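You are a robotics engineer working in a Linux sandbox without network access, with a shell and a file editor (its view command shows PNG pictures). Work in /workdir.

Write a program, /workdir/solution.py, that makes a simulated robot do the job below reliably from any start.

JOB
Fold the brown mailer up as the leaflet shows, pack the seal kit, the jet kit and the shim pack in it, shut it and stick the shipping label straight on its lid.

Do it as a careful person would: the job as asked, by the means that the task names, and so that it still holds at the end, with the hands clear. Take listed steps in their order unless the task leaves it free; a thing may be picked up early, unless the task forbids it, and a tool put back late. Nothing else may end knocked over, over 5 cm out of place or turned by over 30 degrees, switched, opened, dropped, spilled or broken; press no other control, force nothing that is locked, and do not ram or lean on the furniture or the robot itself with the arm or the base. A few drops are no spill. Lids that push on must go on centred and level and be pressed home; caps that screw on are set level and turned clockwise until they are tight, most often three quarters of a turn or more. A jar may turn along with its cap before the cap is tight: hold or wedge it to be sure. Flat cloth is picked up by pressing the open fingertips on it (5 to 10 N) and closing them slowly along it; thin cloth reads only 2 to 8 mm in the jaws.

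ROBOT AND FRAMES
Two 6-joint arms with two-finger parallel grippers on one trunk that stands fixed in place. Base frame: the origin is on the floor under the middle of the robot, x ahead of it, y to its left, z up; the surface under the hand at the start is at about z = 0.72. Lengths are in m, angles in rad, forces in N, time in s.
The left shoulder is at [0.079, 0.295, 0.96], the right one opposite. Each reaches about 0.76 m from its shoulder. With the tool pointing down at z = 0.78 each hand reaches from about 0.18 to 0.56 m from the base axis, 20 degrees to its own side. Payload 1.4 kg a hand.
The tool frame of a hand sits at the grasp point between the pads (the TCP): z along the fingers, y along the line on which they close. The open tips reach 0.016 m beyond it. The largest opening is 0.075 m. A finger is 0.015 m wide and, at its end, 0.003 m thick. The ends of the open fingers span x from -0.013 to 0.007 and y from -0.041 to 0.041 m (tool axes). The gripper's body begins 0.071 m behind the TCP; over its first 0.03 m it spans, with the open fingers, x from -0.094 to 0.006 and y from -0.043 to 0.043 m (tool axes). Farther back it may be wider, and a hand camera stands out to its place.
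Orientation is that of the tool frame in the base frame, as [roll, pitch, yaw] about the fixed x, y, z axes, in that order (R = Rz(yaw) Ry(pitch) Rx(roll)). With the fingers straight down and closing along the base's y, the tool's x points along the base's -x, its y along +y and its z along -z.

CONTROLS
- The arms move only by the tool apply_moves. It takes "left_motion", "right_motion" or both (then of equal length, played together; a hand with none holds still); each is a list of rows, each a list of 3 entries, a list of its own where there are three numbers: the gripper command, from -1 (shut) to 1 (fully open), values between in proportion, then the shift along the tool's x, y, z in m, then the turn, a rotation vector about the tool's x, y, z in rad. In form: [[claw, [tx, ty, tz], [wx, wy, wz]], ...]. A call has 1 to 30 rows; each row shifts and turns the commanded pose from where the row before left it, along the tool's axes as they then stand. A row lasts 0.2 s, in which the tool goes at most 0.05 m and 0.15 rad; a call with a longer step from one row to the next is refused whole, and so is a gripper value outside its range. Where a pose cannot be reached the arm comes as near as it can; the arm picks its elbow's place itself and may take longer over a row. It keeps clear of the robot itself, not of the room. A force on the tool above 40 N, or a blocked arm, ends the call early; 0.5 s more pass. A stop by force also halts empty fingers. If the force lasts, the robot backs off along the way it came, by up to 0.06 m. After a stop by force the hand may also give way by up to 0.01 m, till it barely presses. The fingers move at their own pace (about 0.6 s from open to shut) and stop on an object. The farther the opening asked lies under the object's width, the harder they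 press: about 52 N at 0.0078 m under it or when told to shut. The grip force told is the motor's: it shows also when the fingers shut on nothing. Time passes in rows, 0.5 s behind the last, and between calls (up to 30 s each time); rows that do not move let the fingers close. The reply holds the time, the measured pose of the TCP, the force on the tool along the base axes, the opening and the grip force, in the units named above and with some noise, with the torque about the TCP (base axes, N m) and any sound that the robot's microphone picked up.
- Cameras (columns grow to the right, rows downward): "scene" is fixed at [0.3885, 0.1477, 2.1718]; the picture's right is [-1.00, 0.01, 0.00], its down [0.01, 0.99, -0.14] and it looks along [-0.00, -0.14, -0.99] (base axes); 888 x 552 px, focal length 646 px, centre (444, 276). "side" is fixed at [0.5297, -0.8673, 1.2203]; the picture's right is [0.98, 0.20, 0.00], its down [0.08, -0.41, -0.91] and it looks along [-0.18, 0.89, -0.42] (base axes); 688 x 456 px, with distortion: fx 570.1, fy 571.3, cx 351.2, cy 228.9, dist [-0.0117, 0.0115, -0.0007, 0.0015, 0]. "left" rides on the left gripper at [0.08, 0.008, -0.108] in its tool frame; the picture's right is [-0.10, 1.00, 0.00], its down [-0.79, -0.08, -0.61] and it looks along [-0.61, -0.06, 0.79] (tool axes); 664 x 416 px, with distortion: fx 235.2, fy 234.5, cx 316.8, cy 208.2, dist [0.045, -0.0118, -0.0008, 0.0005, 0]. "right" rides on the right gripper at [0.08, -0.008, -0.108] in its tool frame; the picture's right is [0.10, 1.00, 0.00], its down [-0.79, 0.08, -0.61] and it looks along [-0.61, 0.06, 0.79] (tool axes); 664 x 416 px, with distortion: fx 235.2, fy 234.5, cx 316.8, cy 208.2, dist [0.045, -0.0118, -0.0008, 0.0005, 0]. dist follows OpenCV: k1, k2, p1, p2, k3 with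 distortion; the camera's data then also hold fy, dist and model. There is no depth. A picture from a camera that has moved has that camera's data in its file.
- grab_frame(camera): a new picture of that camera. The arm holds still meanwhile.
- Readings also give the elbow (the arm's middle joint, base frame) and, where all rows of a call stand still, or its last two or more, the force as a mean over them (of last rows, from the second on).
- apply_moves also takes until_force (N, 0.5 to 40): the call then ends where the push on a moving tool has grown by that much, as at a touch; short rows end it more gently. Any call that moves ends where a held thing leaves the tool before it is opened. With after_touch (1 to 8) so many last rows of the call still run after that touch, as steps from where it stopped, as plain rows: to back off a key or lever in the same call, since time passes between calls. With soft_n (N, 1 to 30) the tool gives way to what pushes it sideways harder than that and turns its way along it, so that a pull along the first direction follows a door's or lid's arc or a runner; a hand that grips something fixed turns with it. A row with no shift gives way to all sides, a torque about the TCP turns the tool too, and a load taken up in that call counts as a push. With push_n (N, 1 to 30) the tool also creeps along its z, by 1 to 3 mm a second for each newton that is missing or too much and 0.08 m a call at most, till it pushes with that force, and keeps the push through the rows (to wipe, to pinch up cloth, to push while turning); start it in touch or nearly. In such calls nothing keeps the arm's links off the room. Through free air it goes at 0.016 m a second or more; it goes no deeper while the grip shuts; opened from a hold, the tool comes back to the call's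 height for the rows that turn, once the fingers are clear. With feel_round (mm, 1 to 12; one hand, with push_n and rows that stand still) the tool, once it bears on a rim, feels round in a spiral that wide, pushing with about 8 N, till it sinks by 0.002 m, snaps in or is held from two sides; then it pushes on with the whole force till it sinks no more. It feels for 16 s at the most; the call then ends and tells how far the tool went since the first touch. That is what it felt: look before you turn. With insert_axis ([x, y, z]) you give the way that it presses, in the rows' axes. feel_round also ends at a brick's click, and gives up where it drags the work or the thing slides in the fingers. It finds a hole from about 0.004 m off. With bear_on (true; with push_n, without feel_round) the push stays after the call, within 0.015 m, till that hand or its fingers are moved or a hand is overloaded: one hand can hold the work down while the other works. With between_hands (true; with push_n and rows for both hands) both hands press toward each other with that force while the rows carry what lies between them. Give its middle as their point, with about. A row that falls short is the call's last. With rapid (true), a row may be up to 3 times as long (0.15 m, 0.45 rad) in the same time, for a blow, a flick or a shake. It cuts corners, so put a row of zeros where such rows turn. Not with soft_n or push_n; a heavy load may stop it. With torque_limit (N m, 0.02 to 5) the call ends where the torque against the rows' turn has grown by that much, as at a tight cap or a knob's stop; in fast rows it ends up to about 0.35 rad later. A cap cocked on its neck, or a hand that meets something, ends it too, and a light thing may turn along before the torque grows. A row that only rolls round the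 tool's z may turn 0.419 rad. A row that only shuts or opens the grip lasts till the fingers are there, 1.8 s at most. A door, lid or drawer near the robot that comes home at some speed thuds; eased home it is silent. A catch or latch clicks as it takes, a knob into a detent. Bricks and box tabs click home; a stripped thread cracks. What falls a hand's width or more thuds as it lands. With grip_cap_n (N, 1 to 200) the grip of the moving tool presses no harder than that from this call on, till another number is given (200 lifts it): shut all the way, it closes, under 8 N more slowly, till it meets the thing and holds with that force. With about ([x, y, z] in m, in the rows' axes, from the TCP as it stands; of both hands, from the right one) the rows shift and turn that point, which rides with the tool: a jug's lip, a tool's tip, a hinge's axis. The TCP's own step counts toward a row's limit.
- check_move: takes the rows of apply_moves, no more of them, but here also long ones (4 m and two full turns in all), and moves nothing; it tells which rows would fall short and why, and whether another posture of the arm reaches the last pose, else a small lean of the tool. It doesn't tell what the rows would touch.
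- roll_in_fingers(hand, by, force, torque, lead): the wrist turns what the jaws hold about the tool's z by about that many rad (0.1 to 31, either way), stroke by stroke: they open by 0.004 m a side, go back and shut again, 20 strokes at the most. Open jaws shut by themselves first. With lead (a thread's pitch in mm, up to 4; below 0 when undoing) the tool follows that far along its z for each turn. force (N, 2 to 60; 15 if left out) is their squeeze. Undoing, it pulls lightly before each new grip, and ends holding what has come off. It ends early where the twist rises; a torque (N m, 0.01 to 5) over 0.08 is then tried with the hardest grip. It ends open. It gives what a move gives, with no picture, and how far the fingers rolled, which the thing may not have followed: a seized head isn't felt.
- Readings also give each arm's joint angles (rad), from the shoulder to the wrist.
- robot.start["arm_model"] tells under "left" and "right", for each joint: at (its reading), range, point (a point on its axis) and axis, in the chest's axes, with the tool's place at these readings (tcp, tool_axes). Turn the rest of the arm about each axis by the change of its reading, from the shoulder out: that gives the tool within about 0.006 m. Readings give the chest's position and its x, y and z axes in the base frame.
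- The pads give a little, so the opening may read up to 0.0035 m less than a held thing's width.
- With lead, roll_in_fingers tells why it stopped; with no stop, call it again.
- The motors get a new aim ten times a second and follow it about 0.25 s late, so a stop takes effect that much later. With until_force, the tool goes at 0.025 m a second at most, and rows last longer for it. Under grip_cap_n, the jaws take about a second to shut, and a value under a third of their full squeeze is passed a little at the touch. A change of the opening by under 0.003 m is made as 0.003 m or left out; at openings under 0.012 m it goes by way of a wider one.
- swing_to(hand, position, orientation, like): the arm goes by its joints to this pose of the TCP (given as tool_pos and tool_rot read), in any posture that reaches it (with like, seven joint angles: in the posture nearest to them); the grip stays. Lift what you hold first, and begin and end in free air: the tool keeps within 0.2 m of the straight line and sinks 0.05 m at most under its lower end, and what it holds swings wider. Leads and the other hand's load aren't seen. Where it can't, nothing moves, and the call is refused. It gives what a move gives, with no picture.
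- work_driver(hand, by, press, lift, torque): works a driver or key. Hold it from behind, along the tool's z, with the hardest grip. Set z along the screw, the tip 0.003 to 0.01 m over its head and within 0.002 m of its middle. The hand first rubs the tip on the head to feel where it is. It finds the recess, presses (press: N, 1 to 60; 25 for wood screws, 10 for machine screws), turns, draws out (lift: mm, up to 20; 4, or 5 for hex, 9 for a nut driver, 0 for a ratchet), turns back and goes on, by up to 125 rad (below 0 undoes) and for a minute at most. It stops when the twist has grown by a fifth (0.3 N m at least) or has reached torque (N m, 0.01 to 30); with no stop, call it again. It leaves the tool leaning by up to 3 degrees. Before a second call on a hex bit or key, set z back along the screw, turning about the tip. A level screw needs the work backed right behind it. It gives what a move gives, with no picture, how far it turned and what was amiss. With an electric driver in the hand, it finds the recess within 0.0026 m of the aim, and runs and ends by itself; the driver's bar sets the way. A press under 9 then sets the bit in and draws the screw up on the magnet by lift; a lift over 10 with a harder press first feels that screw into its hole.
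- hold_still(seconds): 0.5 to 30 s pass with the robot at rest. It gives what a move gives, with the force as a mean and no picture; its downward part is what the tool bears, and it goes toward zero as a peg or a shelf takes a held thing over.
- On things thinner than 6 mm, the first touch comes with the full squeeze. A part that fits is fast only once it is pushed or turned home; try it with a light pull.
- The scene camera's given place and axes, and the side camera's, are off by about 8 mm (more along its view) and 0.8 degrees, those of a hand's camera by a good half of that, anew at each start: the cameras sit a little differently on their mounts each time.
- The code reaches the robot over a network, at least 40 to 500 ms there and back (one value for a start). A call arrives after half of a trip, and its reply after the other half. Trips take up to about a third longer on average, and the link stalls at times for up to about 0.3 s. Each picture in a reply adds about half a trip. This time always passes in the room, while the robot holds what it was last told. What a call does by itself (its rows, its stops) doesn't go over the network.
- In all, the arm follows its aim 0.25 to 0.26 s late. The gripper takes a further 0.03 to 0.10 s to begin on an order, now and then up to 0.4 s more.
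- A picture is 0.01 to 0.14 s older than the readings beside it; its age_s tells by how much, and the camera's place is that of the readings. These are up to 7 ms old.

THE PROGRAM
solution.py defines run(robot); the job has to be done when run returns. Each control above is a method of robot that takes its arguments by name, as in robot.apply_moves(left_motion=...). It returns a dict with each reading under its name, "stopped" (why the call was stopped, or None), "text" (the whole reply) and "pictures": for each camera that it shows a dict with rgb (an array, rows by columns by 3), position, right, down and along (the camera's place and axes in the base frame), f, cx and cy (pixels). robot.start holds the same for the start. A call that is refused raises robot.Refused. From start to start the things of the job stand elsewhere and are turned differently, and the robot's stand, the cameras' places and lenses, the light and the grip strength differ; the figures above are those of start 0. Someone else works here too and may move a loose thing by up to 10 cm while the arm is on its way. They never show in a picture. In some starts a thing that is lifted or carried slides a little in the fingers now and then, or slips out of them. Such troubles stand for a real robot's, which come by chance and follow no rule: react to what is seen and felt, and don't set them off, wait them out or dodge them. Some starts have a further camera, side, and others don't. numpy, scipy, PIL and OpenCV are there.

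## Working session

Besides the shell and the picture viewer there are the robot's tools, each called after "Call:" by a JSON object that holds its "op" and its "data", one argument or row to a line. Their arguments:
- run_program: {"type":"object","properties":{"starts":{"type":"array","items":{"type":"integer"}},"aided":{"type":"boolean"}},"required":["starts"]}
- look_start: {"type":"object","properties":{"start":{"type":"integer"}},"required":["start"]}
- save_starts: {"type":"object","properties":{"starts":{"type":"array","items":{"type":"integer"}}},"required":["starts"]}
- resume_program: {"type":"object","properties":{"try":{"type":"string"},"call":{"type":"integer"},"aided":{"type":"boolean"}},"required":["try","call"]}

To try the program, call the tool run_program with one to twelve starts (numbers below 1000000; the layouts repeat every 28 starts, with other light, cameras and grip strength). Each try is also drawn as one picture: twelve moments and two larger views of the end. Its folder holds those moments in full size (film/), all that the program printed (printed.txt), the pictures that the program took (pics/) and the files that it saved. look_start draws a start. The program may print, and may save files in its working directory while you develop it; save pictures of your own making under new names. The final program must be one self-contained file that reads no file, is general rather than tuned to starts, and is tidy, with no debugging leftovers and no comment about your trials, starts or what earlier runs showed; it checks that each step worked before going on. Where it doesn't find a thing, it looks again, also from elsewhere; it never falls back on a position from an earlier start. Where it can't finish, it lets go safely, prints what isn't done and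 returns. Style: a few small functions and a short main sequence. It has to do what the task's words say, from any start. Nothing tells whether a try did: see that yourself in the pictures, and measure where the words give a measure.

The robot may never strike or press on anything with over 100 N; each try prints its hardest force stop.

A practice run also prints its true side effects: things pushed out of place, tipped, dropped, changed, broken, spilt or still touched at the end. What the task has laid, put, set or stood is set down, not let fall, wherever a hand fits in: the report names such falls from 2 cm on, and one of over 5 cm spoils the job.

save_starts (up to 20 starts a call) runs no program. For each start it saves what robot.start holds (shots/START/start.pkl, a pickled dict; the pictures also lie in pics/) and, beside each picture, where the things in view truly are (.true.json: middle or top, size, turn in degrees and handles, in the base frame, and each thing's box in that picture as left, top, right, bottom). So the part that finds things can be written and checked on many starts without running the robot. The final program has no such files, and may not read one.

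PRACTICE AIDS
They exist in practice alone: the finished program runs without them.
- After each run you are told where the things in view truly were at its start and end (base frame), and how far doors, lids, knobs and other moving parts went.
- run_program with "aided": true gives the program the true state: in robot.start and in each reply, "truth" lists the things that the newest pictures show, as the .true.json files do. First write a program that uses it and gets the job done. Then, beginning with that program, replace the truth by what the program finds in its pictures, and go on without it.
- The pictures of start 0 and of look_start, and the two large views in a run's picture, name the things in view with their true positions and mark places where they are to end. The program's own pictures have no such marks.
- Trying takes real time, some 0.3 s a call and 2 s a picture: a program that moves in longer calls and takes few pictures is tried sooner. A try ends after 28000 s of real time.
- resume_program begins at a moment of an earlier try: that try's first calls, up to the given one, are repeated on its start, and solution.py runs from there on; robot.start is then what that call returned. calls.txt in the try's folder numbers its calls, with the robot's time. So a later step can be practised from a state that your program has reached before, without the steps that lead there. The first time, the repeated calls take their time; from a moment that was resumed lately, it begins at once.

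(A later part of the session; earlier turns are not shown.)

Call:
{"op": "run_program", "data": {
  "starts": [52,53,54,55,57,59,62,64,65,67,68,70],
  "aided": true
}}

```text
start 52: the program ran to its end; ended at 900 s after 415 calls; force stops 0; side effects: none; picture: runs/106_start52/film.png
truly, at the start (base frame, m): brown mailer middle [0.377, -0.019, 0.721], turned -99.0 degrees; seal kit middle [0.435, 0.419, 0.74], turned -98.0 degrees; brown mailer inside top [0.381, -0.02, 0.723], turned -99.0 degrees; jet kit middle [0.593, 0.397, 0.74], turned -98.0 degrees; shim pack middle [0.514, 0.408, 0.74], turned -98.0 degrees; shipping label middle [0.529, -0.328, 0.795], turned -68.0 degrees; brown mailer right front ear middle [0.263, -0.131, 0.721], turned to -0.0 degrees (shut 90.0, open 0.0); brown mailer front wall middle [0.282, -0.005, 0.721], turned to 0.0 degrees (shut 90.0, open 0.0); brown mailer right outer wall middle [0.356, -0.157, 0.721], turned to 0.0 degrees (shut 90.0, open 0.0); brown mailer right wall top middle [0.35, -0.195, 0.721], turned to 0.0 degrees (shut 90.0, open 0.0); brown mailer right inner wall middle [0.344, -0.233, 0.721], turned to 0.0 degrees (shut 90.0, open 0.0); brown mailer left front ear middle [0.302, 0.121, 0.721], turned to -0.0 degrees (shut 90.0, open 0.0); brown mailer right back ear middle [0.452, -0.16, 0.721], turned to 0.0 degrees (shut 90.0, open 0.0); brown mailer back wall middle [0.473, -0.034, 0.721], turned to -0.0 degrees (shut 90.0, open 0.0); brown mailer left outer wall middle [0.399, 0.118, 0.721], turned to 0.0 degrees (shut 90.0, open 0.0); brown mailer left wall top middle [0.405, 0.156, 0.721], turned to 0.0 degrees (shut 90.0, open 0.0)
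truly, at the end (base frame, m): brown mailer middle [0.423, 0.003, 0.721], turned -94.0 degrees; seal kit middle [0.417, -0.052, 0.731], turned 176.0 degrees; brown mailer inside top [0.427, 0.003, 0.723], turned -94.0 degrees; jet kit middle [0.422, 0.062, 0.731], turned 174.0 degrees; shim pack middle [0.416, 0.006, 0.731], turned 176.0 degrees; shipping label middle [0.423, -0.013, 0.792], turned -94.0 degrees; brown mailer right wall top middle [0.417, -0.097, 0.792], turned to 93.4 degrees (shut 90.0, open 0.0); brown mailer left wall top middle [0.43, 0.103, 0.792], turned to 93.4 degrees (shut 90.0, open 0.0); brown mailer right front ear middle [0.383, -0.094, 0.756], turned to 89.6 degrees (shut 90.0, open 0.0); brown mailer left front ear middle [0.395, 0.105, 0.756], turned to 89.6 degrees (shut 90.0, open 0.0); brown mailer front wall middle [0.361, 0.007, 0.757], turned to 89.3 degrees (shut 90.0, open 0.0); brown mailer right lid wing middle [0.418, -0.088, 0.764], turned to 90.4 degrees (shut 90.0, open 0.0); brown mailer tuck flap middle [0.364, 0.007, 0.756], turned to 88.5 degrees (shut 90.0, open 0.0); brown mailer right outer wall middle [0.416, -0.1, 0.757], turned to 89.6 degrees (shut 90.0, open 0.0); brown mailer lid middle [0.423, 0.003, 0.79], turned to 91.1 degrees (shut 90.0, open 0.0); brown mailer right inner wall middle [0.417, -0.093, 0.757], turned to 86.0 degrees (shut 90.0, open 0.0)
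truly, parts that move: brown mailer right front ear turns from 90 (shut) to 0 (open) degrees: -0 at the start, -38.3 to 166.2 on the way, 89.6 at the end; brown mailer front wall turns from 90 (shut) to 0 (open) degrees: 0 at the start, 0 to 144.3 on the way, 89.3 at the end; brown mailer right outer wall turns from 90 (shut) to 0 (open) degrees: 0 at the start, -0.6 to 90.4 on the way, 89.6 at the end; brown mailer right wall top turns from 90 (shut) to 0 (open) degrees: 0 at the start, -0.2 to 93.5 on the way, 93.4 at the end; brown mailer right inner wall turns from 90 (shut) to 0 (open) degrees: 0 at the start, 0 to 121.4 on the way, 86 at the end; brown mailer left front ear turns from 90 (shut) to 0 (open) degrees: -0 at the start, -38.3 to 166 on the way, 89.6 at the end; brown mailer right back ear turns from 90 (shut) to 0 (open) degrees: 0 at the start, 0 to 172 on the way, 89.6 at the end; brown mailer back wall turns from 90 (shut) to 0 (open) degrees: -0 at the start, -0 to 92.2 on the way, 91.1 at the end
done 415 900

start 53: the program ran to its end; ended at 1013 s after 418 calls; force stops 0; side effects: none; picture: runs/106_start53/film.png
truly, at the start (base frame, m): brown mailer middle [0.3, 0.018, 0.721], turned -87.0 degrees; seal kit middle [0.405, 0.431, 0.74], turned -115.0 degrees; brown mailer inside top [0.304, 0.018, 0.723], turned -87.0 degrees; jet kit middle [0.551, 0.365, 0.74], turned -115.0 degrees; shim pack middle [0.478, 0.398, 0.74], turned -115.0 degrees; shipping label middle [0.469, -0.25, 0.795], turned -76.0 degrees; label feeder middle [0.506, -0.241, 0.757], turned -76.0 degrees; brown mailer right inner wall middle [0.311, -0.198, 0.721], turned to 0.0 degrees (shut 90.0, open 0.0); brown mailer right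 wall top middle [0.309, -0.159, 0.721], turned to 0.0 degrees (shut 90.0, open 0.0); brown mailer right outer wall middle [0.307, -0.121, 0.721], turned to 0.0 degrees (shut 90.0, open 0.0); brown mailer right back ear middle [0.402, -0.104, 0.721], turned to 0.0 degrees (shut 90.0, open 0.0); brown mailer left inner wall middle [0.288, 0.234, 0.721], turned to 0.0 degrees (shut 90.0, open 0.0); parts order board middle [0.474, 0.389, 0.734], turned 155.0 degrees; brown mailer right lid wing middle [0.498, -0.09, 0.721], turned to 0.0 degrees (shut 90.0, open 0.0); brown mailer right front ear middle [0.211, -0.114, 0.721], turned to -0.0 degrees (shut 90.0, open 0.0); brown mailer left wall top middle [0.29, 0.196, 0.721], turned to 0.0 degrees (shut 90.0, open 0.0)
truly, at the end (base frame, m): brown mailer middle [0.416, 0.004, 0.721], turned -95.0 degrees; seal kit middle [0.408, -0.049, 0.731], turned 175.0 degrees; brown mailer inside top [0.42, 0.004, 0.723], turned -95.0 degrees; jet kit middle [0.42, 0.063, 0.731], turned 174.0 degrees; shim pack middle [0.41, 0.009, 0.731], turned 174.0 degrees; shipping label middle [0.412, -0.013, 0.792], turned -96.0 degrees; brown mailer right wall top middle [0.407, -0.095, 0.792], turned to 92.8 degrees (shut 90.0, open 0.0); brown mailer left wall top middle [0.425, 0.104, 0.792], turned to 93.2 degrees (shut 90.0, open 0.0); brown mailer right front ear middle [0.373, -0.092, 0.756], turned to 89.6 degrees (shut 90.0, open 0.0); brown mailer left front ear middle [0.391, 0.107, 0.756], turned to 89.6 degrees (shut 90.0, open 0.0); brown mailer front wall middle [0.355, 0.01, 0.757], turned to 89.3 degrees (shut 90.0, open 0.0); brown mailer right lid wing middle [0.409, -0.087, 0.764], turned to 90.3 degrees (shut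 90.0, open 0.0); brown mailer tuck flap middle [0.358, 0.01, 0.756], turned to 88.5 degrees (shut 90.0, open 0.0); brown mailer lid middle [0.416, 0.004, 0.79], turned to 91.2 degrees (shut 90.0, open 0.0); brown mailer right outer wall middle [0.407, -0.099, 0.757], turned to 89.6 degrees (shut 90.0, open 0.0); brown mailer right inner wall middle [0.407, -0.092, 0.757], turned to 86.6 degrees (shut 90.0, open 0.0)
truly, parts that move: brown mailer right inner wall turns from 90 (shut) to 0 (open) degrees: 0 at the start, 0 to 114.8 on the way, 86.6 at the end; brown mailer right wall top turns from 90 (shut) to 0 (open) degrees: 0 at the start, -0.4 to 92.9 on the way, 92.8 at the end; brown mailer right outer wall turns from 90 (shut) to 0 (open) degrees: 0 at the start, -0.1 to 90.4 on the way, 89.6 at the end; brown mailer right back ear turns from 90 (shut) to 0 (open) degrees: 0 at the start, 0 to 172 on the way, 89.6 at the end; brown mailer left inner wall turns from 90 (shut) to 0 (open) degrees: 0 at the start, 0 to 117.2 on the way, 86.3 at the end; brown mailer right lid wing turns from 90 (shut) to 0 (open) degrees: 0 at the start, 0 to 154 on the way, 90.3 at the end; brown mailer right front ear turns from 90 (shut) to 0 (open) degrees: -0 at the start, -38.3 to 166 on the way, 89.6 at the end; brown mailer left wall top turns from 90 (shut) to 0 (open) degrees: 0 at the start, -0.1 to 93.3 on the way, 93.2 at the end
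done 418 1012

start 54: the program ran to its end; ended at 930 s after 440 calls; force stops 1, the hardest at 40 N; side effects: none; picture: runs/106_start54/film.png
truly, at the start (base frame, m): brown mailer middle [0.27, -0.157, 0.721], turned -80.0 degrees; seal kit middle [0.546, 0.216, 0.74], turned 40.0 degrees; brown mailer inside top [0.274, -0.156, 0.723], turned -80.0 degrees; jet kit middle [0.443, 0.338, 0.74], turned 40.0 degrees; shim pack middle [0.495, 0.277, 0.74], turned 40.0 degrees; shipping label middle [0.478, -0.471, 0.795], turned -68.0 degrees; brown mailer left inner wall middle [0.231, 0.056, 0.721], turned to 0.0 degrees (shut 90.0, open 0.0); brown mailer left back ear middle [0.341, -0.014, 0.721], turned to 0.0 degrees (shut 90.0, open 0.0); brown mailer left wall top middle [0.238, 0.018, 0.721], turned to 0.0 degrees (shut 90.0, open 0.0); brown mailer left outer wall middle [0.245, -0.02, 0.721], turned to 0.0 degrees (shut 90.0, open 0.0); brown mailer back wall middle [0.366, -0.139, 0.721], turned to -0.0 degrees (shut 90.0, open 0.0); brown mailer left lid wing middle [0.438, -0.005, 0.721], turned to 0.0 degrees (shut 90.0, open 0.0); brown mailer front wall middle [0.175, -0.174, 0.721], turned to 0.0 degrees (shut 90.0, open 0.0); brown mailer right outer wall middle [0.296, -0.293, 0.721], turned to 0.0 degrees (shut 90.0, open 0.0); brown mailer right back ear middle [0.388, -0.265, 0.721], turned to 0.0 degrees (shut 90.0, open 0.0); brown mailer lid middle [0.459, -0.122, 0.721], turned to -0.0 degrees (shut 90.0, open 0.0)
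truly, at the end (base frame, m): brown mailer middle [0.424, 0.002, 0.721], turned -91.0 degrees; seal kit middle [0.419, -0.053, 0.731], turned -1.0 degrees; brown mailer inside top [0.428, 0.002, 0.723], turned -91.0 degrees; jet kit middle [0.418, 0.062, 0.731], turned -2.0 degrees; shim pack middle [0.415, 0.006, 0.731], turned -2.0 degrees; shipping label middle [0.421, -0.023, 0.792], turned -91.0 degrees; brown mailer right wall top middle [0.422, -0.098, 0.792], turned to 93.6 degrees (shut 90.0, open 0.0); brown mailer left wall top middle [0.426, 0.102, 0.792], turned to 93.4 degrees (shut 90.0, open 0.0); brown mailer right front ear middle [0.388, -0.097, 0.756], turned to 89.6 degrees (shut 90.0, open 0.0); brown mailer left front ear middle [0.392, 0.103, 0.756], turned to 89.6 degrees (shut 90.0, open 0.0); brown mailer right lid wing middle [0.424, -0.09, 0.764], turned to 89.5 degrees (shut 90.0, open 0.0); brown mailer front wall middle [0.363, 0.003, 0.757], turned to 89.3 degrees (shut 90.0, open 0.0); brown mailer tuck flap middle [0.366, 0.003, 0.756], turned to 88.5 degrees (shut 90.0, open 0.0); brown mailer lid middle [0.425, 0.002, 0.79], turned to 91.1 degrees (shut 90.0, open 0.0); brown mailer right outer wall middle [0.422, -0.101, 0.757], turned to 89.6 degrees (shut 90.0, open 0.0); brown mailer right inner wall middle [0.423, -0.094, 0.757], turned to 85.8 degrees (shut 90.0, open 0.0)
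truly, parts that move: brown mailer left inner wall turns from 90 (shut) to 0 (open) degrees: 0 at the start, 0 to 121 on the way, 86 at the end; brown mailer left back ear turns from 90 (shut) to 0 (open) degrees: 0 at the start, 0 to 172 on the way, 89.6 at the end; brown mailer left wall top turns from 90 (shut) to 0 (open) degrees: 0 at the start, -0.2 to 93.5 on the way, 93.4 at the end; brown mailer left outer wall turns from 90 (shut) to 0 (open) degrees: 0 at the start, -0.4 to 90.4 on the way, 89.6 at the end; brown mailer back wall turns from 90 (shut) to 0 (open) degrees: -0 at the start, -0.1 to 92.2 on the way, 91.1 at the end; brown mailer left lid wing turns from 90 (shut) to 0 (open) degrees: 0 at the start, 0 to 152.2 on the way, 89.6 at the end; brown mailer front wall turns from 90 (shut) to 0 (open) degrees: 0 at the start, 0 to 143 on the way, 89.3 at the end; brown mailer right outer wall turns from 90 (shut) to 0 (open) degrees: 0 at the start, -0.2 to 90.4 on the way, 89.6 at the end
done 440 930

start 55: the program ran to its end; ended at 917 s after 432 calls; force stops 0; side effects: none; picture: runs/106_start55/film.png
truly, at the start (base frame, m): brown mailer middle [0.365, -0.113, 0.721], turned -78.0 degrees; seal kit middle [0.462, 0.288, 0.74], turned -139.0 degrees; brown mailer inside top [0.369, -0.112, 0.723], turned -78.0 degrees; jet kit middle [0.567, 0.167, 0.74], turned -139.0 degrees; shim pack middle [0.515, 0.228, 0.74], turned -139.0 degrees; shipping label middle [0.481, -0.431, 0.795], turned -102.0 degrees; brown mailer front wall middle [0.271, -0.134, 0.721], turned to 0.0 degrees (shut 90.0, open 0.0); brown mailer left front ear middle [0.244, -0.009, 0.721], turned to -0.0 degrees (shut 90.0, open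 0.0); brown mailer right front ear middle [0.299, -0.258, 0.721], turned to -0.0 degrees (shut 90.0, open 0.0); brown mailer left outer wall middle [0.335, 0.023, 0.721], turned to 0.0 degrees (shut 90.0, open 0.0); brown mailer back wall middle [0.46, -0.092, 0.721], turned to -0.0 degrees (shut 90.0, open 0.0); brown mailer right outer wall middle [0.395, -0.249, 0.721], turned to 0.0 degrees (shut 90.0, open 0.0); brown mailer left wall top middle [0.327, 0.061, 0.721], turned to 0.0 degrees (shut 90.0, open 0.0); brown mailer right wall top middle [0.403, -0.287, 0.721], turned to 0.0 degrees (shut 90.0, open 0.0); brown mailer left back ear middle [0.431, 0.032, 0.721], turned to 0.0 degrees (shut 90.0, open 0.0); brown mailer right back ear middle [0.486, -0.217, 0.721], turned to 0.0 degrees (shut 90.0, open 0.0)
truly, at the end (base frame, m): brown mailer middle [0.416, -0.003, 0.721], turned -94.0 degrees; seal kit middle [0.409, -0.056, 0.731], turned 176.0 degrees; brown mailer inside top [0.42, -0.003, 0.723], turned -94.0 degrees; jet kit middle [0.418, 0.056, 0.731], turned 173.0 degrees; shim pack middle [0.41, 0.002, 0.731], turned 176.0 degrees; shipping label middle [0.414, -0.021, 0.792], turned -95.0 degrees; brown mailer right wall top middle [0.409, -0.102, 0.792], turned to 93.4 degrees (shut 90.0, open 0.0); brown mailer left wall top middle [0.423, 0.097, 0.792], turned to 92.8 degrees (shut 90.0, open 0.0); brown mailer right front ear middle [0.375, -0.1, 0.756], turned to 89.6 degrees (shut 90.0, open 0.0); brown mailer left front ear middle [0.389, 0.1, 0.756], turned to 89.6 degrees (shut 90.0, open 0.0); brown mailer right lid wing middle [0.411, -0.095, 0.764], turned to 89.2 degrees (shut 90.0, open 0.0); brown mailer front wall middle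 [0.354, 0.002, 0.757], turned to 89.3 degrees (shut 90.0, open 0.0); brown mailer tuck flap middle [0.357, 0.002, 0.756], turned to 88.5 degrees (shut 90.0, open 0.0); brown mailer right outer wall middle [0.409, -0.106, 0.757], turned to 89.6 degrees (shut 90.0, open 0.0); brown mailer right inner wall middle [0.409, -0.099, 0.757], turned to 86.0 degrees (shut 90.0, open 0.0); brown mailer lid middle [0.416, -0.003, 0.79], turned to 91.1 degrees (shut 90.0, open 0.0)
truly, parts that move: brown mailer front wall turns from 90 (shut) to 0 (open) degrees: 0 at the start, 0 to 140.3 on the way, 89.3 at the end; brown mailer left front ear turns from 90 (shut) to 0 (open) degrees: -0 at the start, -32 to 163.6 on the way, 89.6 at the end; brown mailer right front ear turns from 90 (shut) to 0 (open) degrees: -0 at the start, -32 to 163.4 on the way, 89.6 at the end; brown mailer left outer wall turns from 90 (shut) to 0 (open) degrees: 0 at the start, 0 to 90.6 on the way, 89.6 at the end; brown mailer back wall turns from 90 (shut) to 0 (open) degrees: -0 at the start, -0 to 92.2 on the way, 91.1 at the end; brown mailer right outer wall turns from 90 (shut) to 0 (open) degrees: 0 at the start, 0 to 90.4 on the way, 89.6 at the end; brown mailer left wall top turns from 90 (shut) to 0 (open) degrees: 0 at the start, -0.2 to 92.9 on the way, 92.8 at the end; brown mailer right wall top turns from 90 (shut) to 0 (open) degrees: 0 at the start, -0.4 to 93.6 on the way, 93.4 at the end
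done 432 917

start 57: the program ran to its end; ended at 1309 s after 530 calls; force stops 1, the hardest at 40 N; side effects: none; picture: runs/106_start57/film.png
truly, at the start (base frame, m): brown mailer middle [0.358, 0.066, 0.721], turned -83.0 degrees; seal kit middle [0.661, 0.403, 0.74], turned 82.0 degrees; brown mailer inside top [0.361, 0.067, 0.723], turned -83.0 degrees; jet kit middle [0.502, 0.425, 0.74], turned 82.0 degrees; shim pack middle [0.582, 0.414, 0.74], turned 82.0 degrees; shipping label middle [0.553, -0.318, 0.795], turned -59.0 degrees; brown mailer right front ear middle [0.277, -0.072, 0.721], turned to 0.0 degrees (shut 90.0, open 0.0); brown mailer front wall middle [0.261, 0.055, 0.721], turned to 0.0 degrees (shut 90.0, open 0.0); brown mailer right outer wall middle [0.373, -0.072, 0.721], turned to 0.0 degrees (shut 90.0, open 0.0); brown mailer right wall top middle [0.378, -0.111, 0.721], turned to 0.0 degrees (shut 90.0, open 0.0); brown mailer right inner wall middle [0.382, -0.149, 0.721], turned to 0.0 degrees (shut 90.0, open 0.0); brown mailer right back ear middle [0.467, -0.05, 0.721], turned to 0.0 degrees (shut 90.0, open 0.0); brown mailer back wall middle [0.454, 0.077, 0.721], turned to -0.0 degrees (shut 90.0, open 0.0); brown mailer left front ear middle [0.248, 0.182, 0.721], turned to 0.0 degrees (shut 90.0, open 0.0); brown mailer left outer wall middle [0.342, 0.204, 0.721], turned to 0.0 degrees (shut 90.0, open 0.0); brown mailer right lid wing middle [0.563, -0.03, 0.721], turned to 0.0 degrees (shut 90.0, open 0.0)
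truly, at the end (base frame, m): brown mailer middle [0.425, -0.005, 0.721], turned -91.0 degrees; seal kit middle [0.419, -0.061, 0.731], turned -2.0 degrees; brown mailer inside top [0.429, -0.005, 0.723], turned -91.0 degrees; jet kit middle [0.418, 0.054, 0.731], turned -2.0 degrees; shim pack middle [0.416, -0.002, 0.731], turned 0.0 degrees; shipping label middle [0.422, -0.029, 0.792], turned -93.0 degrees; brown mailer left wall top middle [0.426, 0.095, 0.792], turned to 93.2 degrees (shut 90.0, open 0.0); brown mailer right wall top middle [0.423, -0.105, 0.792], turned to 93.6 degrees (shut 90.0, open 0.0); brown mailer left front ear middle [0.392, 0.096, 0.756], turned to 89.6 degrees (shut 90.0, open 0.0); brown mailer right front ear middle [0.388, -0.104, 0.756], turned to 89.6 degrees (shut 90.0, open 0.0); brown mailer front wall middle [0.363, -0.004, 0.757], turned to 89.3 degrees (shut 90.0, open 0.0); brown mailer left lid wing middle [0.427, 0.088, 0.764], turned to 89.2 degrees (shut 90.0, open 0.0); brown mailer tuck flap middle [0.366, -0.004, 0.756], turned to 88.5 degrees (shut 90.0, open 0.0); brown mailer lid middle [0.425, -0.005, 0.79], turned to 91.1 degrees (shut 90.0, open 0.0); brown mailer right lid wing middle [0.424, -0.097, 0.764], turned to 89.7 degrees (shut 90.0, open 0.0); brown mailer left outer wall middle [0.427, 0.099, 0.757], turned to 89.6 degrees (shut 90.0, open 0.0)
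truly, parts that move: brown mailer right front ear turns from 90 (shut) to 0 (open) degrees: 0 at the start, -37.1 to 165.8 on the way, 89.6 at the end; brown mailer front wall turns from 90 (shut) to 0 (open) degrees: 0 at the start, 0 to 143 on the way, 89.3 at the end; brown mailer right outer wall turns from 90 (shut) to 0 (open) degrees: 0 at the start, -0.9 to 90.6 on the way, 89.6 at the end; brown mailer right wall top turns from 90 (shut) to 0 (open) degrees: 0 at the start, 0 to 93.8 on the way, 93.6 at the end; brown mailer right inner wall turns from 90 (shut) to 0 (open) degrees: 0 at the start, -0.1 to 140.6 on the way, 85.8 at the end; brown mailer right back ear turns from 90 (shut) to 0 (open) degrees: 0 at the start, 0 to 172 on the way, 89.6 at the end; brown mailer back wall turns from 90 (shut) to 0 (open) degrees: -0 at the start, -0 to 91.1 on the way, 91.1 at the end; brown mailer left front ear turns from 90 (shut) to 0 (open) degrees: 0 at the start, -37.1 to 164 on the way, 89.6 at the end
done 530 1308

start 59: the program ran to its end; ended at 1090 s after 438 calls; force stops 0; side effects: none; picture: runs/106_start59/film.png
truly, at the start (base frame, m): brown mailer middle [0.275, -0.105, 0.721], turned -89.0 degrees; seal kit middle [0.385, 0.393, 0.74], turned 178.0 degrees; brown mailer inside top [0.279, -0.105, 0.723], turned -89.0 degrees; jet kit middle [0.379, 0.233, 0.74], turned 178.0 degrees; shim pack middle [0.382, 0.313, 0.74], turned 178.0 degrees; shipping label middle [0.471, -0.33, 0.795], turned -95.0 degrees; brown mailer back wall middle [0.372, -0.103, 0.721], turned to -0.0 degrees (shut 90.0, open 0.0); brown mailer left back ear middle [0.368, 0.025, 0.721], turned to 0.0 degrees (shut 90.0,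 open 0.0); brown mailer left outer wall middle [0.273, 0.034, 0.721], turned to 0.0 degrees (shut 90.0, open 0.0); brown mailer left wall top middle [0.272, 0.073, 0.721], turned to 0.0 degrees (shut 90.0, open 0.0); brown mailer front wall middle [0.179, -0.107, 0.721], turned to 0.0 degrees (shut 90.0, open 0.0); brown mailer lid middle [0.468, -0.101, 0.721], turned to -0.0 degrees (shut 90.0, open 0.0); brown mailer left lid wing middle [0.466, 0.018, 0.721], turned to 0.0 degrees (shut 90.0, open 0.0); brown mailer left front ear middle [0.177, 0.021, 0.721], turned to -0.0 degrees (shut 90.0, open 0.0); brown mailer right back ear middle [0.373, -0.23, 0.721], turned to 0.0 degrees (shut 90.0, open 0.0); parts order board middle [0.372, 0.314, 0.734], turned 88.0 degrees
truly, at the end (base frame, m): brown mailer middle [0.414, -0.001, 0.721], turned -95.0 degrees; seal kit middle [0.403, -0.054, 0.731], turned 174.0 degrees; brown mailer inside top [0.418, -0.002, 0.723], turned -95.0 degrees; jet kit middle [0.415, 0.06, 0.731], turned 176.0 degrees; shim pack middle [0.407, 0.004, 0.731], turned 176.0 degrees; shipping label middle [0.411, -0.017, 0.792], turned -95.0 degrees; brown mailer right wall top middle [0.406, -0.101, 0.792], turned to 93.2 degrees (shut 90.0, open 0.0); brown mailer left wall top middle [0.422, 0.099, 0.792], turned to 93.1 degrees (shut 90.0, open 0.0); brown mailer right front ear middle [0.372, -0.098, 0.756], turned to 89.6 degrees (shut 90.0, open 0.0); brown mailer left front ear middle [0.388, 0.101, 0.756], turned to 89.6 degrees (shut 90.0, open 0.0); brown mailer front wall middle [0.352, 0.004, 0.757], turned to 89.3 degrees (shut 90.0, open 0.0); brown mailer tuck flap middle [0.355, 0.003, 0.756], turned to 88.5 degrees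 (shut 90.0, open 0.0); brown mailer right lid wing middle [0.408, -0.092, 0.764], turned to 91.3 degrees (shut 90.0, open 0.0); brown mailer lid middle [0.414, -0.001, 0.79], turned to 91.1 degrees (shut 90.0, open 0.0); brown mailer left lid wing middle [0.422, 0.09, 0.764], turned to 89.6 degrees (shut 90.0, open 0.0); brown mailer right outer wall middle [0.406, -0.104, 0.757], turned to 89.6 degrees (shut 90.0, open 0.0)
truly, parts that move: brown mailer back wall turns from 90 (shut) to 0 (open) degrees: -0 at the start, -0 to 92.2 on the way, 91.1 at the end; brown mailer left back ear turns from 90 (shut) to 0 (open) degrees: 0 at the start, 0 to 172 on the way, 89.6 at the end; brown mailer left outer wall turns from 90 (shut) to 0 (open) degrees: 0 at the start, -0.7 to 90.4 on the way, 89.6 at the end; brown mailer left wall top turns from 90 (shut) to 0 (open) degrees: 0 at the start, -0.3 to 93.2 on the way, 93.1 at the end; brown mailer front wall turns from 90 (shut) to 0 (open) degrees: 0 at the start, 0 to 141.3 on the way, 89.3 at the end; brown mailer lid turns from 90 (shut) to 0 (open) degrees: -0 at the start, -1.4 to 91.5 on the way, 91.1 at the end; brown mailer left lid wing turns from 90 (shut) to 0 (open) degrees: 0 at the start, 0 to 151.9 on the way, 89.6 at the end; brown mailer left front ear turns from 90 (shut) to 0 (open) degrees: -0 at the start, -35.8 to 165.2 on the way, 89.6 at the end
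done 438 1090

start 62: the program ran to its end; ended at 1022 s after 467 calls; force stops 1, the hardest at 40 N; side effects: none; picture: runs/106_start62/film.png
truly, at the start (base frame, m): brown mailer middle [0.364, -0.076, 0.721], turned -72.0 degrees; seal kit middle [0.432, 0.356, 0.74], turned -56.0 degrees; brown mailer inside top [0.367, -0.075, 0.723], turned -72.0 degrees; jet kit middle [0.566, 0.445, 0.74], turned -56.0 degrees; shim pack middle [0.499, 0.401, 0.74], turned -56.0 degrees; shipping label middle [0.505, -0.31, 0.795], turned -103.0 degrees; brown mailer front wall middle [0.272, -0.106, 0.721], turned to 0.0 degrees (shut 90.0, open 0.0); brown mailer back wall middle [0.456, -0.045, 0.721], turned to -0.0 degrees (shut 90.0, open 0.0); brown mailer left front ear middle [0.233, 0.016, 0.721], turned to -0.0 degrees (shut 90.0, open 0.0); brown mailer left outer wall middle [0.32, 0.056, 0.721], turned to 0.0 degrees (shut 90.0, open 0.0); brown mailer right front ear middle [0.313, -0.227, 0.721], turned to -0.0 degrees (shut 90.0, open 0.0); brown mailer right outer wall middle [0.407, -0.208, 0.721], turned to 0.0 degrees (shut 90.0, open 0.0); brown mailer left wall top middle [0.308, 0.093, 0.721], turned to 0.0 degrees (shut 90.0, open 0.0); brown mailer left back ear middle [0.415, 0.075, 0.721], turned to 0.0 degrees (shut 90.0, open 0.0); brown mailer right back ear middle [0.494, -0.167, 0.721], turned to 0.0 degrees (shut 90.0, open 0.0); brown mailer right wall top middle [0.419, -0.245, 0.721], turned to 0.0 degrees (shut 90.0, open 0.0)
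truly, at the end (base frame, m): brown mailer middle [0.418, 0.001, 0.721], turned -93.0 degrees; seal kit middle [0.413, -0.053, 0.731], turned 178.0 degrees; brown mailer inside top [0.422, 0.001, 0.723], turned -93.0 degrees; jet kit middle [0.418, 0.06, 0.731], turned 176.0 degrees; shim pack middle [0.415, 0.004, 0.731], turned 178.0 degrees; shipping label middle [0.416, -0.015, 0.792], turned -93.0 degrees; brown mailer right wall top middle [0.413, -0.099, 0.792], turned to 93.1 degrees (shut 90.0, open 0.0); brown mailer left wall top middle [0.423, 0.102, 0.792], turned to 93.3 degrees (shut 90.0, open 0.0); brown mailer right front ear middle [0.379, -0.097, 0.756], turned to 89.6 degrees (shut 90.0, open 0.0); brown mailer left front ear middle [0.389, 0.103, 0.756], turned to 89.6 degrees (shut 90.0, open 0.0); brown mailer right lid wing middle [0.415, -0.091, 0.764], turned to 89.8 degrees (shut 90.0, open 0.0); brown mailer front wall middle [0.356, 0.005, 0.757], turned to 89.3 degrees (shut 90.0, open 0.0); brown mailer tuck flap middle [0.359, 0.004, 0.756], turned to 88.5 degrees (shut 90.0, open 0.0); brown mailer lid middle [0.419, 0.001, 0.79], turned to 91.1 degrees (shut 90.0, open 0.0); brown mailer right outer wall middle [0.413, -0.102, 0.757], turned to 89.6 degrees (shut 90.0, open 0.0); brown mailer right inner wall middle [0.414, -0.095, 0.757], turned to 86.4 degrees (shut 90.0, open 0.0)
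truly, parts that move: brown mailer front wall turns from 90 (shut) to 0 (open) degrees: 0 at the start, 0 to 141.9 on the way, 89.3 at the end; brown mailer back wall turns from 90 (shut) to 0 (open) degrees: -0 at the start, -0 to 92.2 on the way, 91.1 at the end; brown mailer left front ear turns from 90 (shut) to 0 (open) degrees: -0 at the start, -36.2 to 165.8 on the way, 89.6 at the end; brown mailer left outer wall turns from 90 (shut) to 0 (open) degrees: 0 at the start, 0 to 90.5 on the way, 89.6 at the end; brown mailer right front ear turns from 90 (shut) to 0 (open) degrees: -0 at the start, -36.2 to 163.1 on the way, 89.6 at the end; brown mailer right outer wall turns from 90 (shut) to 0 (open) degrees: 0 at the start, -0.1 to 90.4 on the way, 89.6 at the end; brown mailer left wall top turns from 90 (shut) to 0 (open) degrees: 0 at the start, -0.1 to 93.5 on the way, 93.3 at the end; brown mailer left back ear turns from 90 (shut) to 0 (open) degrees: 0 at the start, 0 to 172 on the way, 89.6 at the end
done 467 1022

start 64: the program ran to its end; ended at 966 s after 383 calls; force stops 0; side effects: post board was pushed out of place; picture: runs/106_start64/film.png
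truly, at the start (base frame, m): brown mailer middle [0.299, -0.051, 0.721], turned -68.0 degrees; seal kit middle [0.547, 0.222, 0.74], turned 38.0 degrees; brown mailer inside top [0.303, -0.05, 0.723], turned -68.0 degrees; jet kit middle [0.449, 0.348, 0.74], turned 38.0 degrees; shim pack middle [0.498, 0.285, 0.74], turned 38.0 degrees; shipping label middle [0.458, -0.409, 0.795], turned -65.0 degrees; brown mailer right outer wall middle [0.351, -0.18, 0.721], turned to 0.0 degrees (shut 90.0, open 0.0); brown mailer right front ear middle [0.258, -0.205, 0.721], turned to -0.0 degrees (shut 90.0, open 0.0); brown mailer front wall middle [0.209, -0.087, 0.721], turned to 0.0 degrees (shut 90.0, open 0.0); brown mailer right wall top middle [0.366, -0.216, 0.721], turned to 0.0 degrees (shut 90.0, open 0.0); brown mailer right back ear middle [0.436, -0.133, 0.721], turned to 0.0 degrees (shut 90.0, open 0.0); brown mailer back wall middle [0.389, -0.014, 0.721], turned to -0.0 degrees (shut 90.0, open 0.0); brown mailer right inner wall middle [0.38, -0.251, 0.721], turned to 0.0 degrees (shut 90.0, open 0.0); brown mailer left outer wall middle [0.247, 0.078, 0.721], turned to 0.0 degrees (shut 90.0, open 0.0); brown mailer left front ear middle [0.162, 0.031, 0.721], turned to -0.0 degrees (shut 90.0, open 0.0); brown mailer right lid wing middle [0.522, -0.088, 0.721], turned to 0.0 degrees (shut 90.0, open 0.0)
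truly, at the end (base frame, m): brown mailer middle [0.419, -0.006, 0.721], turned -92.0 degrees; seal kit middle [0.415, -0.058, 0.731], turned -1.0 degrees; brown mailer inside top [0.423, -0.006, 0.723], turned -92.0 degrees; jet kit middle [0.415, 0.055, 0.731], turned -3.0 degrees; shim pack middle [0.412, -0.001, 0.731], turned -2.0 degrees; shipping label middle [0.458, -0.409, 0.795], turned -65.0 degrees; brown mailer right lid wing middle [0.447, -0.098, 0.852], turned to 90.0 degrees (shut 90.0, open 0.0); brown mailer left lid wing middle [0.452, 0.085, 0.852], turned to 90.5 degrees (shut 90.0, open 0.0); brown mailer right wall top middle [0.416, -0.106, 0.792], turned to 93.0 degrees (shut 90.0, open 0.0); brown mailer left wall top middle [0.421, 0.095, 0.792], turned to 93.0 degrees (shut 90.0, open 0.0); label feeder middle [0.492, -0.393, 0.757], turned -65.0 degrees; brown mailer right outer wall middle [0.416, -0.109, 0.757], turned to 89.6 degrees (shut 90.0, open 0.0); brown mailer left outer wall middle [0.421, 0.098, 0.757], turned to 89.6 degrees (shut 90.0, open 0.0); brown mailer right inner wall middle [0.416, -0.102, 0.757], turned to 86.5 degrees (shut 90.0, open 0.0); brown mailer right back ear middle [0.449, -0.107, 0.755], turned to 89.6 degrees (shut 90.0, open 0.0); brown mailer right front ear middle [0.382, -0.105, 0.756], turned to 89.6 degrees (shut 90.0, open 0.0)
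truly, parts that move: brown mailer right outer wall turns from 90 (shut) to 0 (open) degrees: 0 at the start, -0.4 to 90.4 on the way, 89.6 at the end; brown mailer right front ear turns from 90 (shut) to 0 (open) degrees: -0 at the start, -35.2 to 164.4 on the way, 89.6 at the end; brown mailer front wall turns from 90 (shut) to 0 (open) degrees: 0 at the start, 0 to 141.2 on the way, 89.5 at the end; brown mailer right wall top turns from 90 (shut) to 0 (open) degrees: 0 at the start, -0.2 to 93.1 on the way, 93 at the end; brown mailer right back ear turns from 90 (shut) to 0 (open) degrees: 0 at the start, 0 to 172 on the way, 89.6 at the end; brown mailer back wall turns from 90 (shut) to 0 (open) degrees: -0 at the start, -0 to 92.2 on the way, 90.9 at the end; brown mailer right inner wall turns from 90 (shut) to 0 (open) degrees: 0 at the start, -0.1 to 134.5 on the way, 86.5 at the end; brown mailer left outer wall turns from 90 (shut) to 0 (open) degrees: 0 at the start, -0.2 to 90.4 on the way, 89.6 at the end
FAILED step 14 the tuck flap does not fold 379 954

start 65: the program ran to its end; ended at 1011 s after 446 calls; force stops 0; side effects: none; picture: runs/106_start65/film.png
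truly, at the start (base frame, m): brown mailer middle [0.342, -0.149, 0.721], turned -90.0 degrees; seal kit middle [0.459, 0.145, 0.74], turned 15.0 degrees; brown mailer inside top [0.346, -0.149, 0.723], turned -90.0 degrees; jet kit middle [0.418, 0.3, 0.74], turned 15.0 degrees; shim pack middle [0.438, 0.223, 0.74], turned 15.0 degrees; shipping label middle [0.432, -0.39, 0.795], turned -120.0 degrees; brown mailer right outer wall middle [0.343, -0.288, 0.721], turned to 0.0 degrees (shut 90.0, open 0.0); brown mailer left inner wall middle [0.34, 0.067, 0.721], turned to 0.0 degrees (shut 90.0, open 0.0); parts order board middle [0.448, 0.225, 0.734], turned -75.0 degrees; brown mailer front wall middle [0.245, -0.15, 0.721], turned to 0.0 degrees (shut 90.0, open 0.0); brown mailer back wall middle [0.439, -0.149, 0.721], turned to -0.0 degrees (shut 90.0, open 0.0); brown mailer right front ear middle [0.247, -0.278, 0.721], turned to -0.0 degrees (shut 90.0, open 0.0); brown mailer right back ear middle [0.438, -0.276, 0.721], turned to 0.0 degrees (shut 90.0, open 0.0); brown mailer right wall top middle [0.343, -0.327, 0.721], turned to 0.0 degrees (shut 90.0, open 0.0); brown mailer left wall top middle [0.34, 0.028, 0.721], turned to 0.0 degrees (shut 90.0, open 0.0); brown mailer right inner wall middle [0.343, -0.366, 0.721], turned to 0.0 degrees (shut 90.0, open 0.0)
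truly, at the end (base frame, m): brown mailer middle [0.402, -0.043, 0.721], turned -91.0 degrees; seal kit middle [0.395, -0.104, 0.731], turned -1.0 degrees; brown mailer inside top [0.406, -0.043, 0.723], turned -91.0 degrees; jet kit middle [0.392, 0.009, 0.731], turned -2.0 degrees; shim pack middle [0.392, -0.046, 0.731], turned -4.0 degrees; shipping label middle [0.403, -0.062, 0.792], turned -92.0 degrees; brown mailer right wall top middle [0.401, -0.143, 0.792], turned to 93.6 degrees (shut 90.0, open 0.0); brown mailer left wall top middle [0.404, 0.057, 0.792], turned to 93.6 degrees (shut 90.0, open 0.0); brown mailer front wall middle [0.34, -0.042, 0.757], turned to 89.4 degrees (shut 90.0, open 0.0); brown mailer lid middle [0.403, -0.043, 0.79], turned to 91.5 degrees (shut 90.0, open 0.0); brown mailer tuck flap middle [0.343, -0.042, 0.756], turned to 88.1 degrees (shut 90.0, open 0.0); brown mailer right front ear middle [0.367, -0.143, 0.756], turned to 89.6 degrees (shut 90.0, open 0.0); brown mailer left front ear middle [0.369, 0.057, 0.756], turned to 89.6 degrees (shut 90.0, open 0.0); brown mailer right lid wing middle [0.402, -0.135, 0.764], turned to 90.3 degrees (shut 90.0, open 0.0); brown mailer right inner wall middle [0.401, -0.14, 0.757], turned to 85.8 degrees (shut 90.0, open 0.0); brown mailer right outer wall middle [0.401, -0.147, 0.757], turned to 89.6 degrees (shut 90.0, open 0.0)
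truly, parts that move: brown mailer right outer wall turns from 90 (shut) to 0 (open) degrees: 0 at the start, -0.1 to 90.4 on the way, 89.6 at the end; brown mailer left inner wall turns from 90 (shut) to 0 (open) degrees: 0 at the start, -0.1 to 122.5 on the way, 85.8 at the end; brown mailer front wall turns from 90 (shut) to 0 (open) degrees: 0 at the start, 0 to 143 on the way, 89.4 at the end; brown mailer back wall turns from 90 (shut) to 0 (open) degrees: -0 at the start, -0.2 to 92.2 on the way, 91.1 at the end; brown mailer right front ear turns from 90 (shut) to 0 (open) degrees: -0 at the start, -36.6 to 165.9 on the way, 89.6 at the end; brown mailer right back ear turns from 90 (shut) to 0 (open) degrees: 0 at the start, 0 to 172 on the way, 89.6 at the end; brown mailer right wall top turns from 90 (shut) to 0 (open) degrees: 0 at the start, -0.3 to 93.7 on the way, 93.6 at the end; brown mailer left wall top turns from 90 (shut) to 0 (open) degrees: 0 at the start, 0 to 93.7 on the way, 93.6 at the end
done 446 1010

start 67: the program ran to its end; ended at 1049 s after 439 calls; force stops 0; side effects: none; picture: runs/106_start67/film.png
truly, at the start (base frame, m): brown mailer middle [0.416, -0.117, 0.721], turned -88.0 degrees; seal kit middle [0.472, 0.39, 0.74], turned -99.0 degrees; brown mailer inside top [0.42, -0.117, 0.723], turned -88.0 degrees; jet kit middle [0.63, 0.364, 0.74], turned -99.0 degrees; shim pack middle [0.551, 0.377, 0.74], turned -99.0 degrees; shipping label middle [0.577, -0.361, 0.795], turned -72.0 degrees; brown mailer front wall middle [0.32, -0.12, 0.721], turned to 0.0 degrees (shut 90.0, open 0.0); brown mailer right front ear middle [0.325, -0.248, 0.721], turned to -0.0 degrees (shut 90.0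, open 0.0); brown mailer right outer wall middle [0.421, -0.256, 0.721], turned to 0.0 degrees (shut 90.0, open 0.0); brown mailer back wall middle [0.513, -0.115, 0.721], turned to -0.0 degrees (shut 90.0, open 0.0); brown mailer left front ear middle [0.317, 0.007, 0.721], turned to -0.0 degrees (shut 90.0, open 0.0); brown mailer left outer wall middle [0.412, 0.021, 0.721], turned to 0.0 degrees (shut 90.0, open 0.0); brown mailer right wall top middle [0.422, -0.295, 0.721], turned to 0.0 degrees (shut 90.0, open 0.0); brown mailer right back ear middle [0.516, -0.242, 0.721], turned to 0.0 degrees (shut 90.0, open 0.0); brown mailer left wall top middle [0.411, 0.06, 0.721], turned to 0.0 degrees (shut 90.0, open 0.0); brown mailer left back ear middle [0.508, 0.013, 0.721], turned to 0.0 degrees (shut 90.0, open 0.0)
truly, at the end (base frame, m): brown mailer middle [0.412, -0.002, 0.721], turned -93.0 degrees; seal kit middle [0.405, -0.058, 0.731], turned 176.0 degrees; brown mailer inside top [0.416, -0.002, 0.723], turned -93.0 degrees; jet kit middle [0.413, 0.055, 0.731], turned 176.0 degrees; shim pack middle [0.407, 0.0, 0.731], turned 176.0 degrees; shipping label middle [0.411, -0.021, 0.792], turned -94.0 degrees; brown mailer right wall top middle [0.406, -0.102, 0.792], turned to 93.4 degrees (shut 90.0, open 0.0); brown mailer left wall top middle [0.418, 0.098, 0.792], turned to 93.6 degrees (shut 90.0, open 0.0); brown mailer right front ear middle [0.372, -0.1, 0.756], turned to 89.6 degrees (shut 90.0, open 0.0); brown mailer left front ear middle [0.384, 0.1, 0.756], turned to 89.6 degrees (shut 90.0, open 0.0); brown mailer right lid wing middle [0.408, -0.094, 0.764], turned to 90.7 degrees (shut 90.0, open 0.0); brown mailer right outer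 wall middle [0.406, -0.105, 0.757], turned to 89.6 degrees (shut 90.0, open 0.0); brown mailer front wall middle [0.35, 0.002, 0.757], turned to 89.3 degrees (shut 90.0, open 0.0); brown mailer right inner wall middle [0.406, -0.098, 0.757], turned to 86.0 degrees (shut 90.0, open 0.0); brown mailer lid middle [0.412, -0.002, 0.79], turned to 91.1 degrees (shut 90.0, open 0.0); brown mailer tuck flap middle [0.353, 0.001, 0.756], turned to 88.5 degrees (shut 90.0, open 0.0)
truly, parts that move: brown mailer front wall turns from 90 (shut) to 0 (open) degrees: 0 at the start, 0 to 141.9 on the way, 89.3 at the end; brown mailer right front ear turns from 90 (shut) to 0 (open) degrees: -0 at the start, -36.4 to 166.3 on the way, 89.6 at the end; brown mailer right outer wall turns from 90 (shut) to 0 (open) degrees: 0 at the start, -0.3 to 90.4 on the way, 89.6 at the end; brown mailer back wall turns from 90 (shut) to 0 (open) degrees: -0 at the start, -0 to 92.2 on the way, 91.1 at the end; brown mailer left front ear turns from 90 (shut) to 0 (open) degrees: -0 at the start, -36.4 to 166.1 on the way, 89.6 at the end; brown mailer left outer wall turns from 90 (shut) to 0 (open) degrees: 0 at the start, -0.3 to 90.4 on the way, 89.6 at the end; brown mailer right wall top turns from 90 (shut) to 0 (open) degrees: 0 at the start, -0.2 to 93.6 on the way, 93.4 at the end; brown mailer right back ear turns from 90 (shut) to 0 (open) degrees: 0 at the start, 0 to 172 on the way, 89.6 at the end
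done 439 1048

start 68: the program ran to its end; ended at 933 s after 432 calls; force stops 0; side effects: none; picture: runs/106_start68/film.png
truly, at the start (base frame, m): brown mailer middle [0.47, -0.155, 0.721], turned -124.0 degrees; seal kit middle [0.481, 0.185, 0.74], turned -72.0 degrees; brown mailer inside top [0.473, -0.158, 0.723], turned -124.0 degrees; jet kit middle [0.633, 0.236, 0.74], turned -72.0 degrees; shim pack middle [0.557, 0.21, 0.74], turned -72.0 degrees; shipping label middle [0.614, -0.497, 0.795], turned -56.0 degrees; brown mailer right front ear middle [0.319, -0.209, 0.721], turned to -0.0 degrees (shut 90.0, open 0.0); brown mailer front wall middle [0.389, -0.102, 0.721], turned to 0.0 degrees (shut 90.0, open 0.0); brown mailer right outer wall middle [0.393, -0.271, 0.721], turned to 0.0 degrees (shut 90.0, open 0.0); brown mailer right wall top middle [0.371, -0.303, 0.721], turned to 0.0 degrees (shut 90.0, open 0.0); brown mailer right inner wall middle [0.35, -0.335, 0.721], turned to 0.0 degrees (shut 90.0, open 0.0); brown mailer right back ear middle [0.479, -0.315, 0.721], turned to 0.0 degrees (shut 90.0, open 0.0); brown mailer back wall middle [0.551, -0.209, 0.721], turned to -0.0 degrees (shut 90.0, open 0.0); brown mailer left front ear middle [0.461, 0.004, 0.721], turned to -0.0 degrees (shut 90.0, open 0.0); brown mailer left outer wall middle [0.547, -0.04, 0.721], turned to 0.0 degrees (shut 90.0, open 0.0); brown mailer left wall top middle [0.568, -0.007, 0.721], turned to 0.0 degrees (shut 90.0, open 0.0)
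truly, at the end (base frame, m): brown mailer middle [0.402, -0.037, 0.721], turned -91.0 degrees; seal kit middle [0.395, -0.091, 0.731], turned 179.0 degrees; brown mailer inside top [0.406, -0.037, 0.723], turned -91.0 degrees; jet kit middle [0.397, 0.025, 0.731], turned 179.0 degrees; shim pack middle [0.392, -0.03, 0.731], turned 177.0 degrees; shipping label middle [0.407, -0.062, 0.792], turned -92.0 degrees; brown mailer right wall top middle [0.401, -0.137, 0.792], turned to 93.6 degrees (shut 90.0, open 0.0); brown mailer left wall top middle [0.404, 0.063, 0.792], turned to 93.5 degrees (shut 90.0, open 0.0); brown mailer front wall middle [0.341, -0.036, 0.757], turned to 89.4 degrees (shut 90.0, open 0.0); brown mailer lid middle [0.403, -0.037, 0.79], turned to 91.3 degrees (shut 90.0, open 0.0); brown mailer right front ear middle [0.367, -0.137, 0.756], turned to 89.6 degrees (shut 90.0, open 0.0); brown mailer tuck flap middle [0.344, -0.036, 0.756], turned to 88.3 degrees (shut 90.0, open 0.0); brown mailer left front ear middle [0.37, 0.064, 0.756], turned to 89.6 degrees (shut 90.0, open 0.0); brown mailer right lid wing middle [0.402, -0.128, 0.764], turned to 92.6 degrees (shut 90.0, open 0.0); brown mailer right inner wall middle [0.401, -0.133, 0.757], turned to 85.8 degrees (shut 90.0, open 0.0); brown mailer right outer wall middle [0.401, -0.14, 0.757], turned to 89.6 degrees (shut 90.0, open 0.0)
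truly, parts that move: brown mailer right front ear turns from 90 (shut) to 0 (open) degrees: -0 at the start, -38.4 to 163.4 on the way, 89.6 at the end; brown mailer front wall turns from 90 (shut) to 0 (open) degrees: 0 at the start, 0 to 145 on the way, 89.4 at the end; brown mailer right outer wall turns from 90 (shut) to 0 (open) degrees: 0 at the start, -0.1 to 90.4 on the way, 89.6 at the end; brown mailer right wall top turns from 90 (shut) to 0 (open) degrees: 0 at the start, -0.2 to 93.7 on the way, 93.6 at the end; brown mailer right inner wall turns from 90 (shut) to 0 (open) degrees: 0 at the start, 0 to 121.4 on the way, 85.8 at the end; brown mailer right back ear turns from 90 (shut) to 0 (open) degrees: 0 at the start, 0 to 172 on the way, 89.6 at the end; brown mailer back wall turns from 90 (shut) to 0 (open) degrees: -0 at the start, -0 to 92.2 on the way, 90.9 at the end; brown mailer left front ear turns from 90 (shut) to 0 (open) degrees: -0 at the start, -38.4 to 165.2 on the way, 89.6 at the end
done 432 933

start 70: the program ran to its end; ended at 1001 s after 455 calls; force stops 1, the hardest at 40 N; side effects: none; picture: runs/106_start70/film.png
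truly, at the start (base frame, m): brown mailer middle [0.429, -0.155, 0.721], turned -93.0 degrees; seal kit middle [0.581, 0.268, 0.74], turned -161.0 degrees; brown mailer inside top [0.433, -0.156, 0.723], turned -93.0 degrees; jet kit middle [0.633, 0.117, 0.74], turned -161.0 degrees; shim pack middle [0.607, 0.192, 0.74], turned -161.0 degrees; shipping label middle [0.54, -0.449, 0.795], turned -112.0 degrees; brown mailer right front ear middle [0.327, -0.278, 0.721], turned to -0.0 degrees (shut 90.0, open 0.0); brown mailer right outer wall middle [0.421, -0.294, 0.721], turned to 0.0 degrees (shut 90.0, open 0.0); brown mailer right wall top middle [0.419, -0.333, 0.721], turned to 0.0 degrees (shut 90.0, open 0.0); brown mailer front wall middle [0.333, -0.15, 0.721], turned to 0.0 degrees (shut 90.0, open 0.0); brown mailer right inner wall middle [0.417, -0.371, 0.721], turned to 0.0 degrees (shut 90.0, open 0.0); brown mailer left inner wall middle [0.441, 0.06, 0.721], turned to 0.0 degrees (shut 90.0, open 0.0); brown mailer left front ear middle [0.341, -0.023, 0.721], turned to -0.0 degrees (shut 90.0, open 0.0); brown mailer right back ear middle [0.518, -0.288, 0.721], turned to 0.0 degrees (shut 90.0, open 0.0); brown mailer left wall top middle [0.439, 0.022, 0.721], turned to 0.0 degrees (shut 90.0, open 0.0); brown mailer back wall middle [0.526, -0.161, 0.721], turned to -0.0 degrees (shut 90.0, open 0.0)
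truly, at the end (base frame, m): brown mailer middle [0.434, -0.005, 0.721], turned -94.0 degrees; seal kit middle [0.422, -0.059, 0.731], turned 176.0 degrees; brown mailer inside top [0.438, -0.005, 0.723], turned -94.0 degrees; jet kit middle [0.433, 0.055, 0.731], turned 177.0 degrees; shim pack middle [0.424, 0.0, 0.731], turned 176.0 degrees; shipping label middle [0.431, -0.024, 0.792], turned -94.0 degrees; brown mailer right wall top middle [0.427, -0.105, 0.792], turned to 93.5 degrees (shut 90.0, open 0.0); brown mailer left wall top middle [0.44, 0.095, 0.792], turned to 93.3 degrees (shut 90.0, open 0.0); brown mailer right front ear middle [0.393, -0.102, 0.756], turned to 89.6 degrees (shut 90.0, open 0.0); brown mailer left front ear middle [0.406, 0.098, 0.756], turned to 89.6 degrees (shut 90.0, open 0.0); brown mailer right lid wing middle [0.429, -0.096, 0.764], turned to 90.0 degrees (shut 90.0, open 0.0); brown mailer front wall middle [0.372, -0.001, 0.757], turned to 89.3 degrees (shut 90.0, open 0.0); brown mailer tuck flap middle [0.375, -0.001, 0.756], turned to 88.5 degrees (shut 90.0, open 0.0); brown mailer right outer wall middle [0.427, -0.108, 0.757], turned to 89.6 degrees (shut 90.0, open 0.0); brown mailer right inner wall middle [0.428, -0.101, 0.757], turned to 85.9 degrees (shut 90.0, open 0.0); brown mailer lid middle [0.434, -0.005, 0.79], turned to 91.1 degrees (shut 90.0, open 0.0)
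truly, parts that move: brown mailer right front ear turns from 90 (shut) to 0 (open) degrees: -0 at the start, -36.3 to 164.5 on the way, 89.6 at the end; brown mailer right outer wall turns from 90 (shut) to 0 (open) degrees: 0 at the start, -0.1 to 90.4 on the way, 89.6 at the end; brown mailer right wall top turns from 90 (shut) to 0 (open) degrees: 0 at the start, -0.1 to 93.6 on the way, 93.5 at the end; brown mailer front wall turns from 90 (shut) to 0 (open) degrees: 0 at the start, 0 to 142.3 on the way, 89.3 at the end; brown mailer right inner wall turns from 90 (shut) to 0 (open) degrees: 0 at the start, 0 to 121.4 on the way, 85.9 at the end; brown mailer left inner wall turns from 90 (shut) to 0 (open) degrees: 0 at the start, 0 to 111 on the way, 86.1 at the end; brown mailer left front ear turns from 90 (shut) to 0 (open) degrees: -0 at the start, -36.3 to 164.7 on the way, 89.6 at the end; brown mailer right back ear turns from 90 (shut) to 0 (open) degrees: 0 at the start, 0 to 172 on the way, 89.6 at the end
done 455 1000
```

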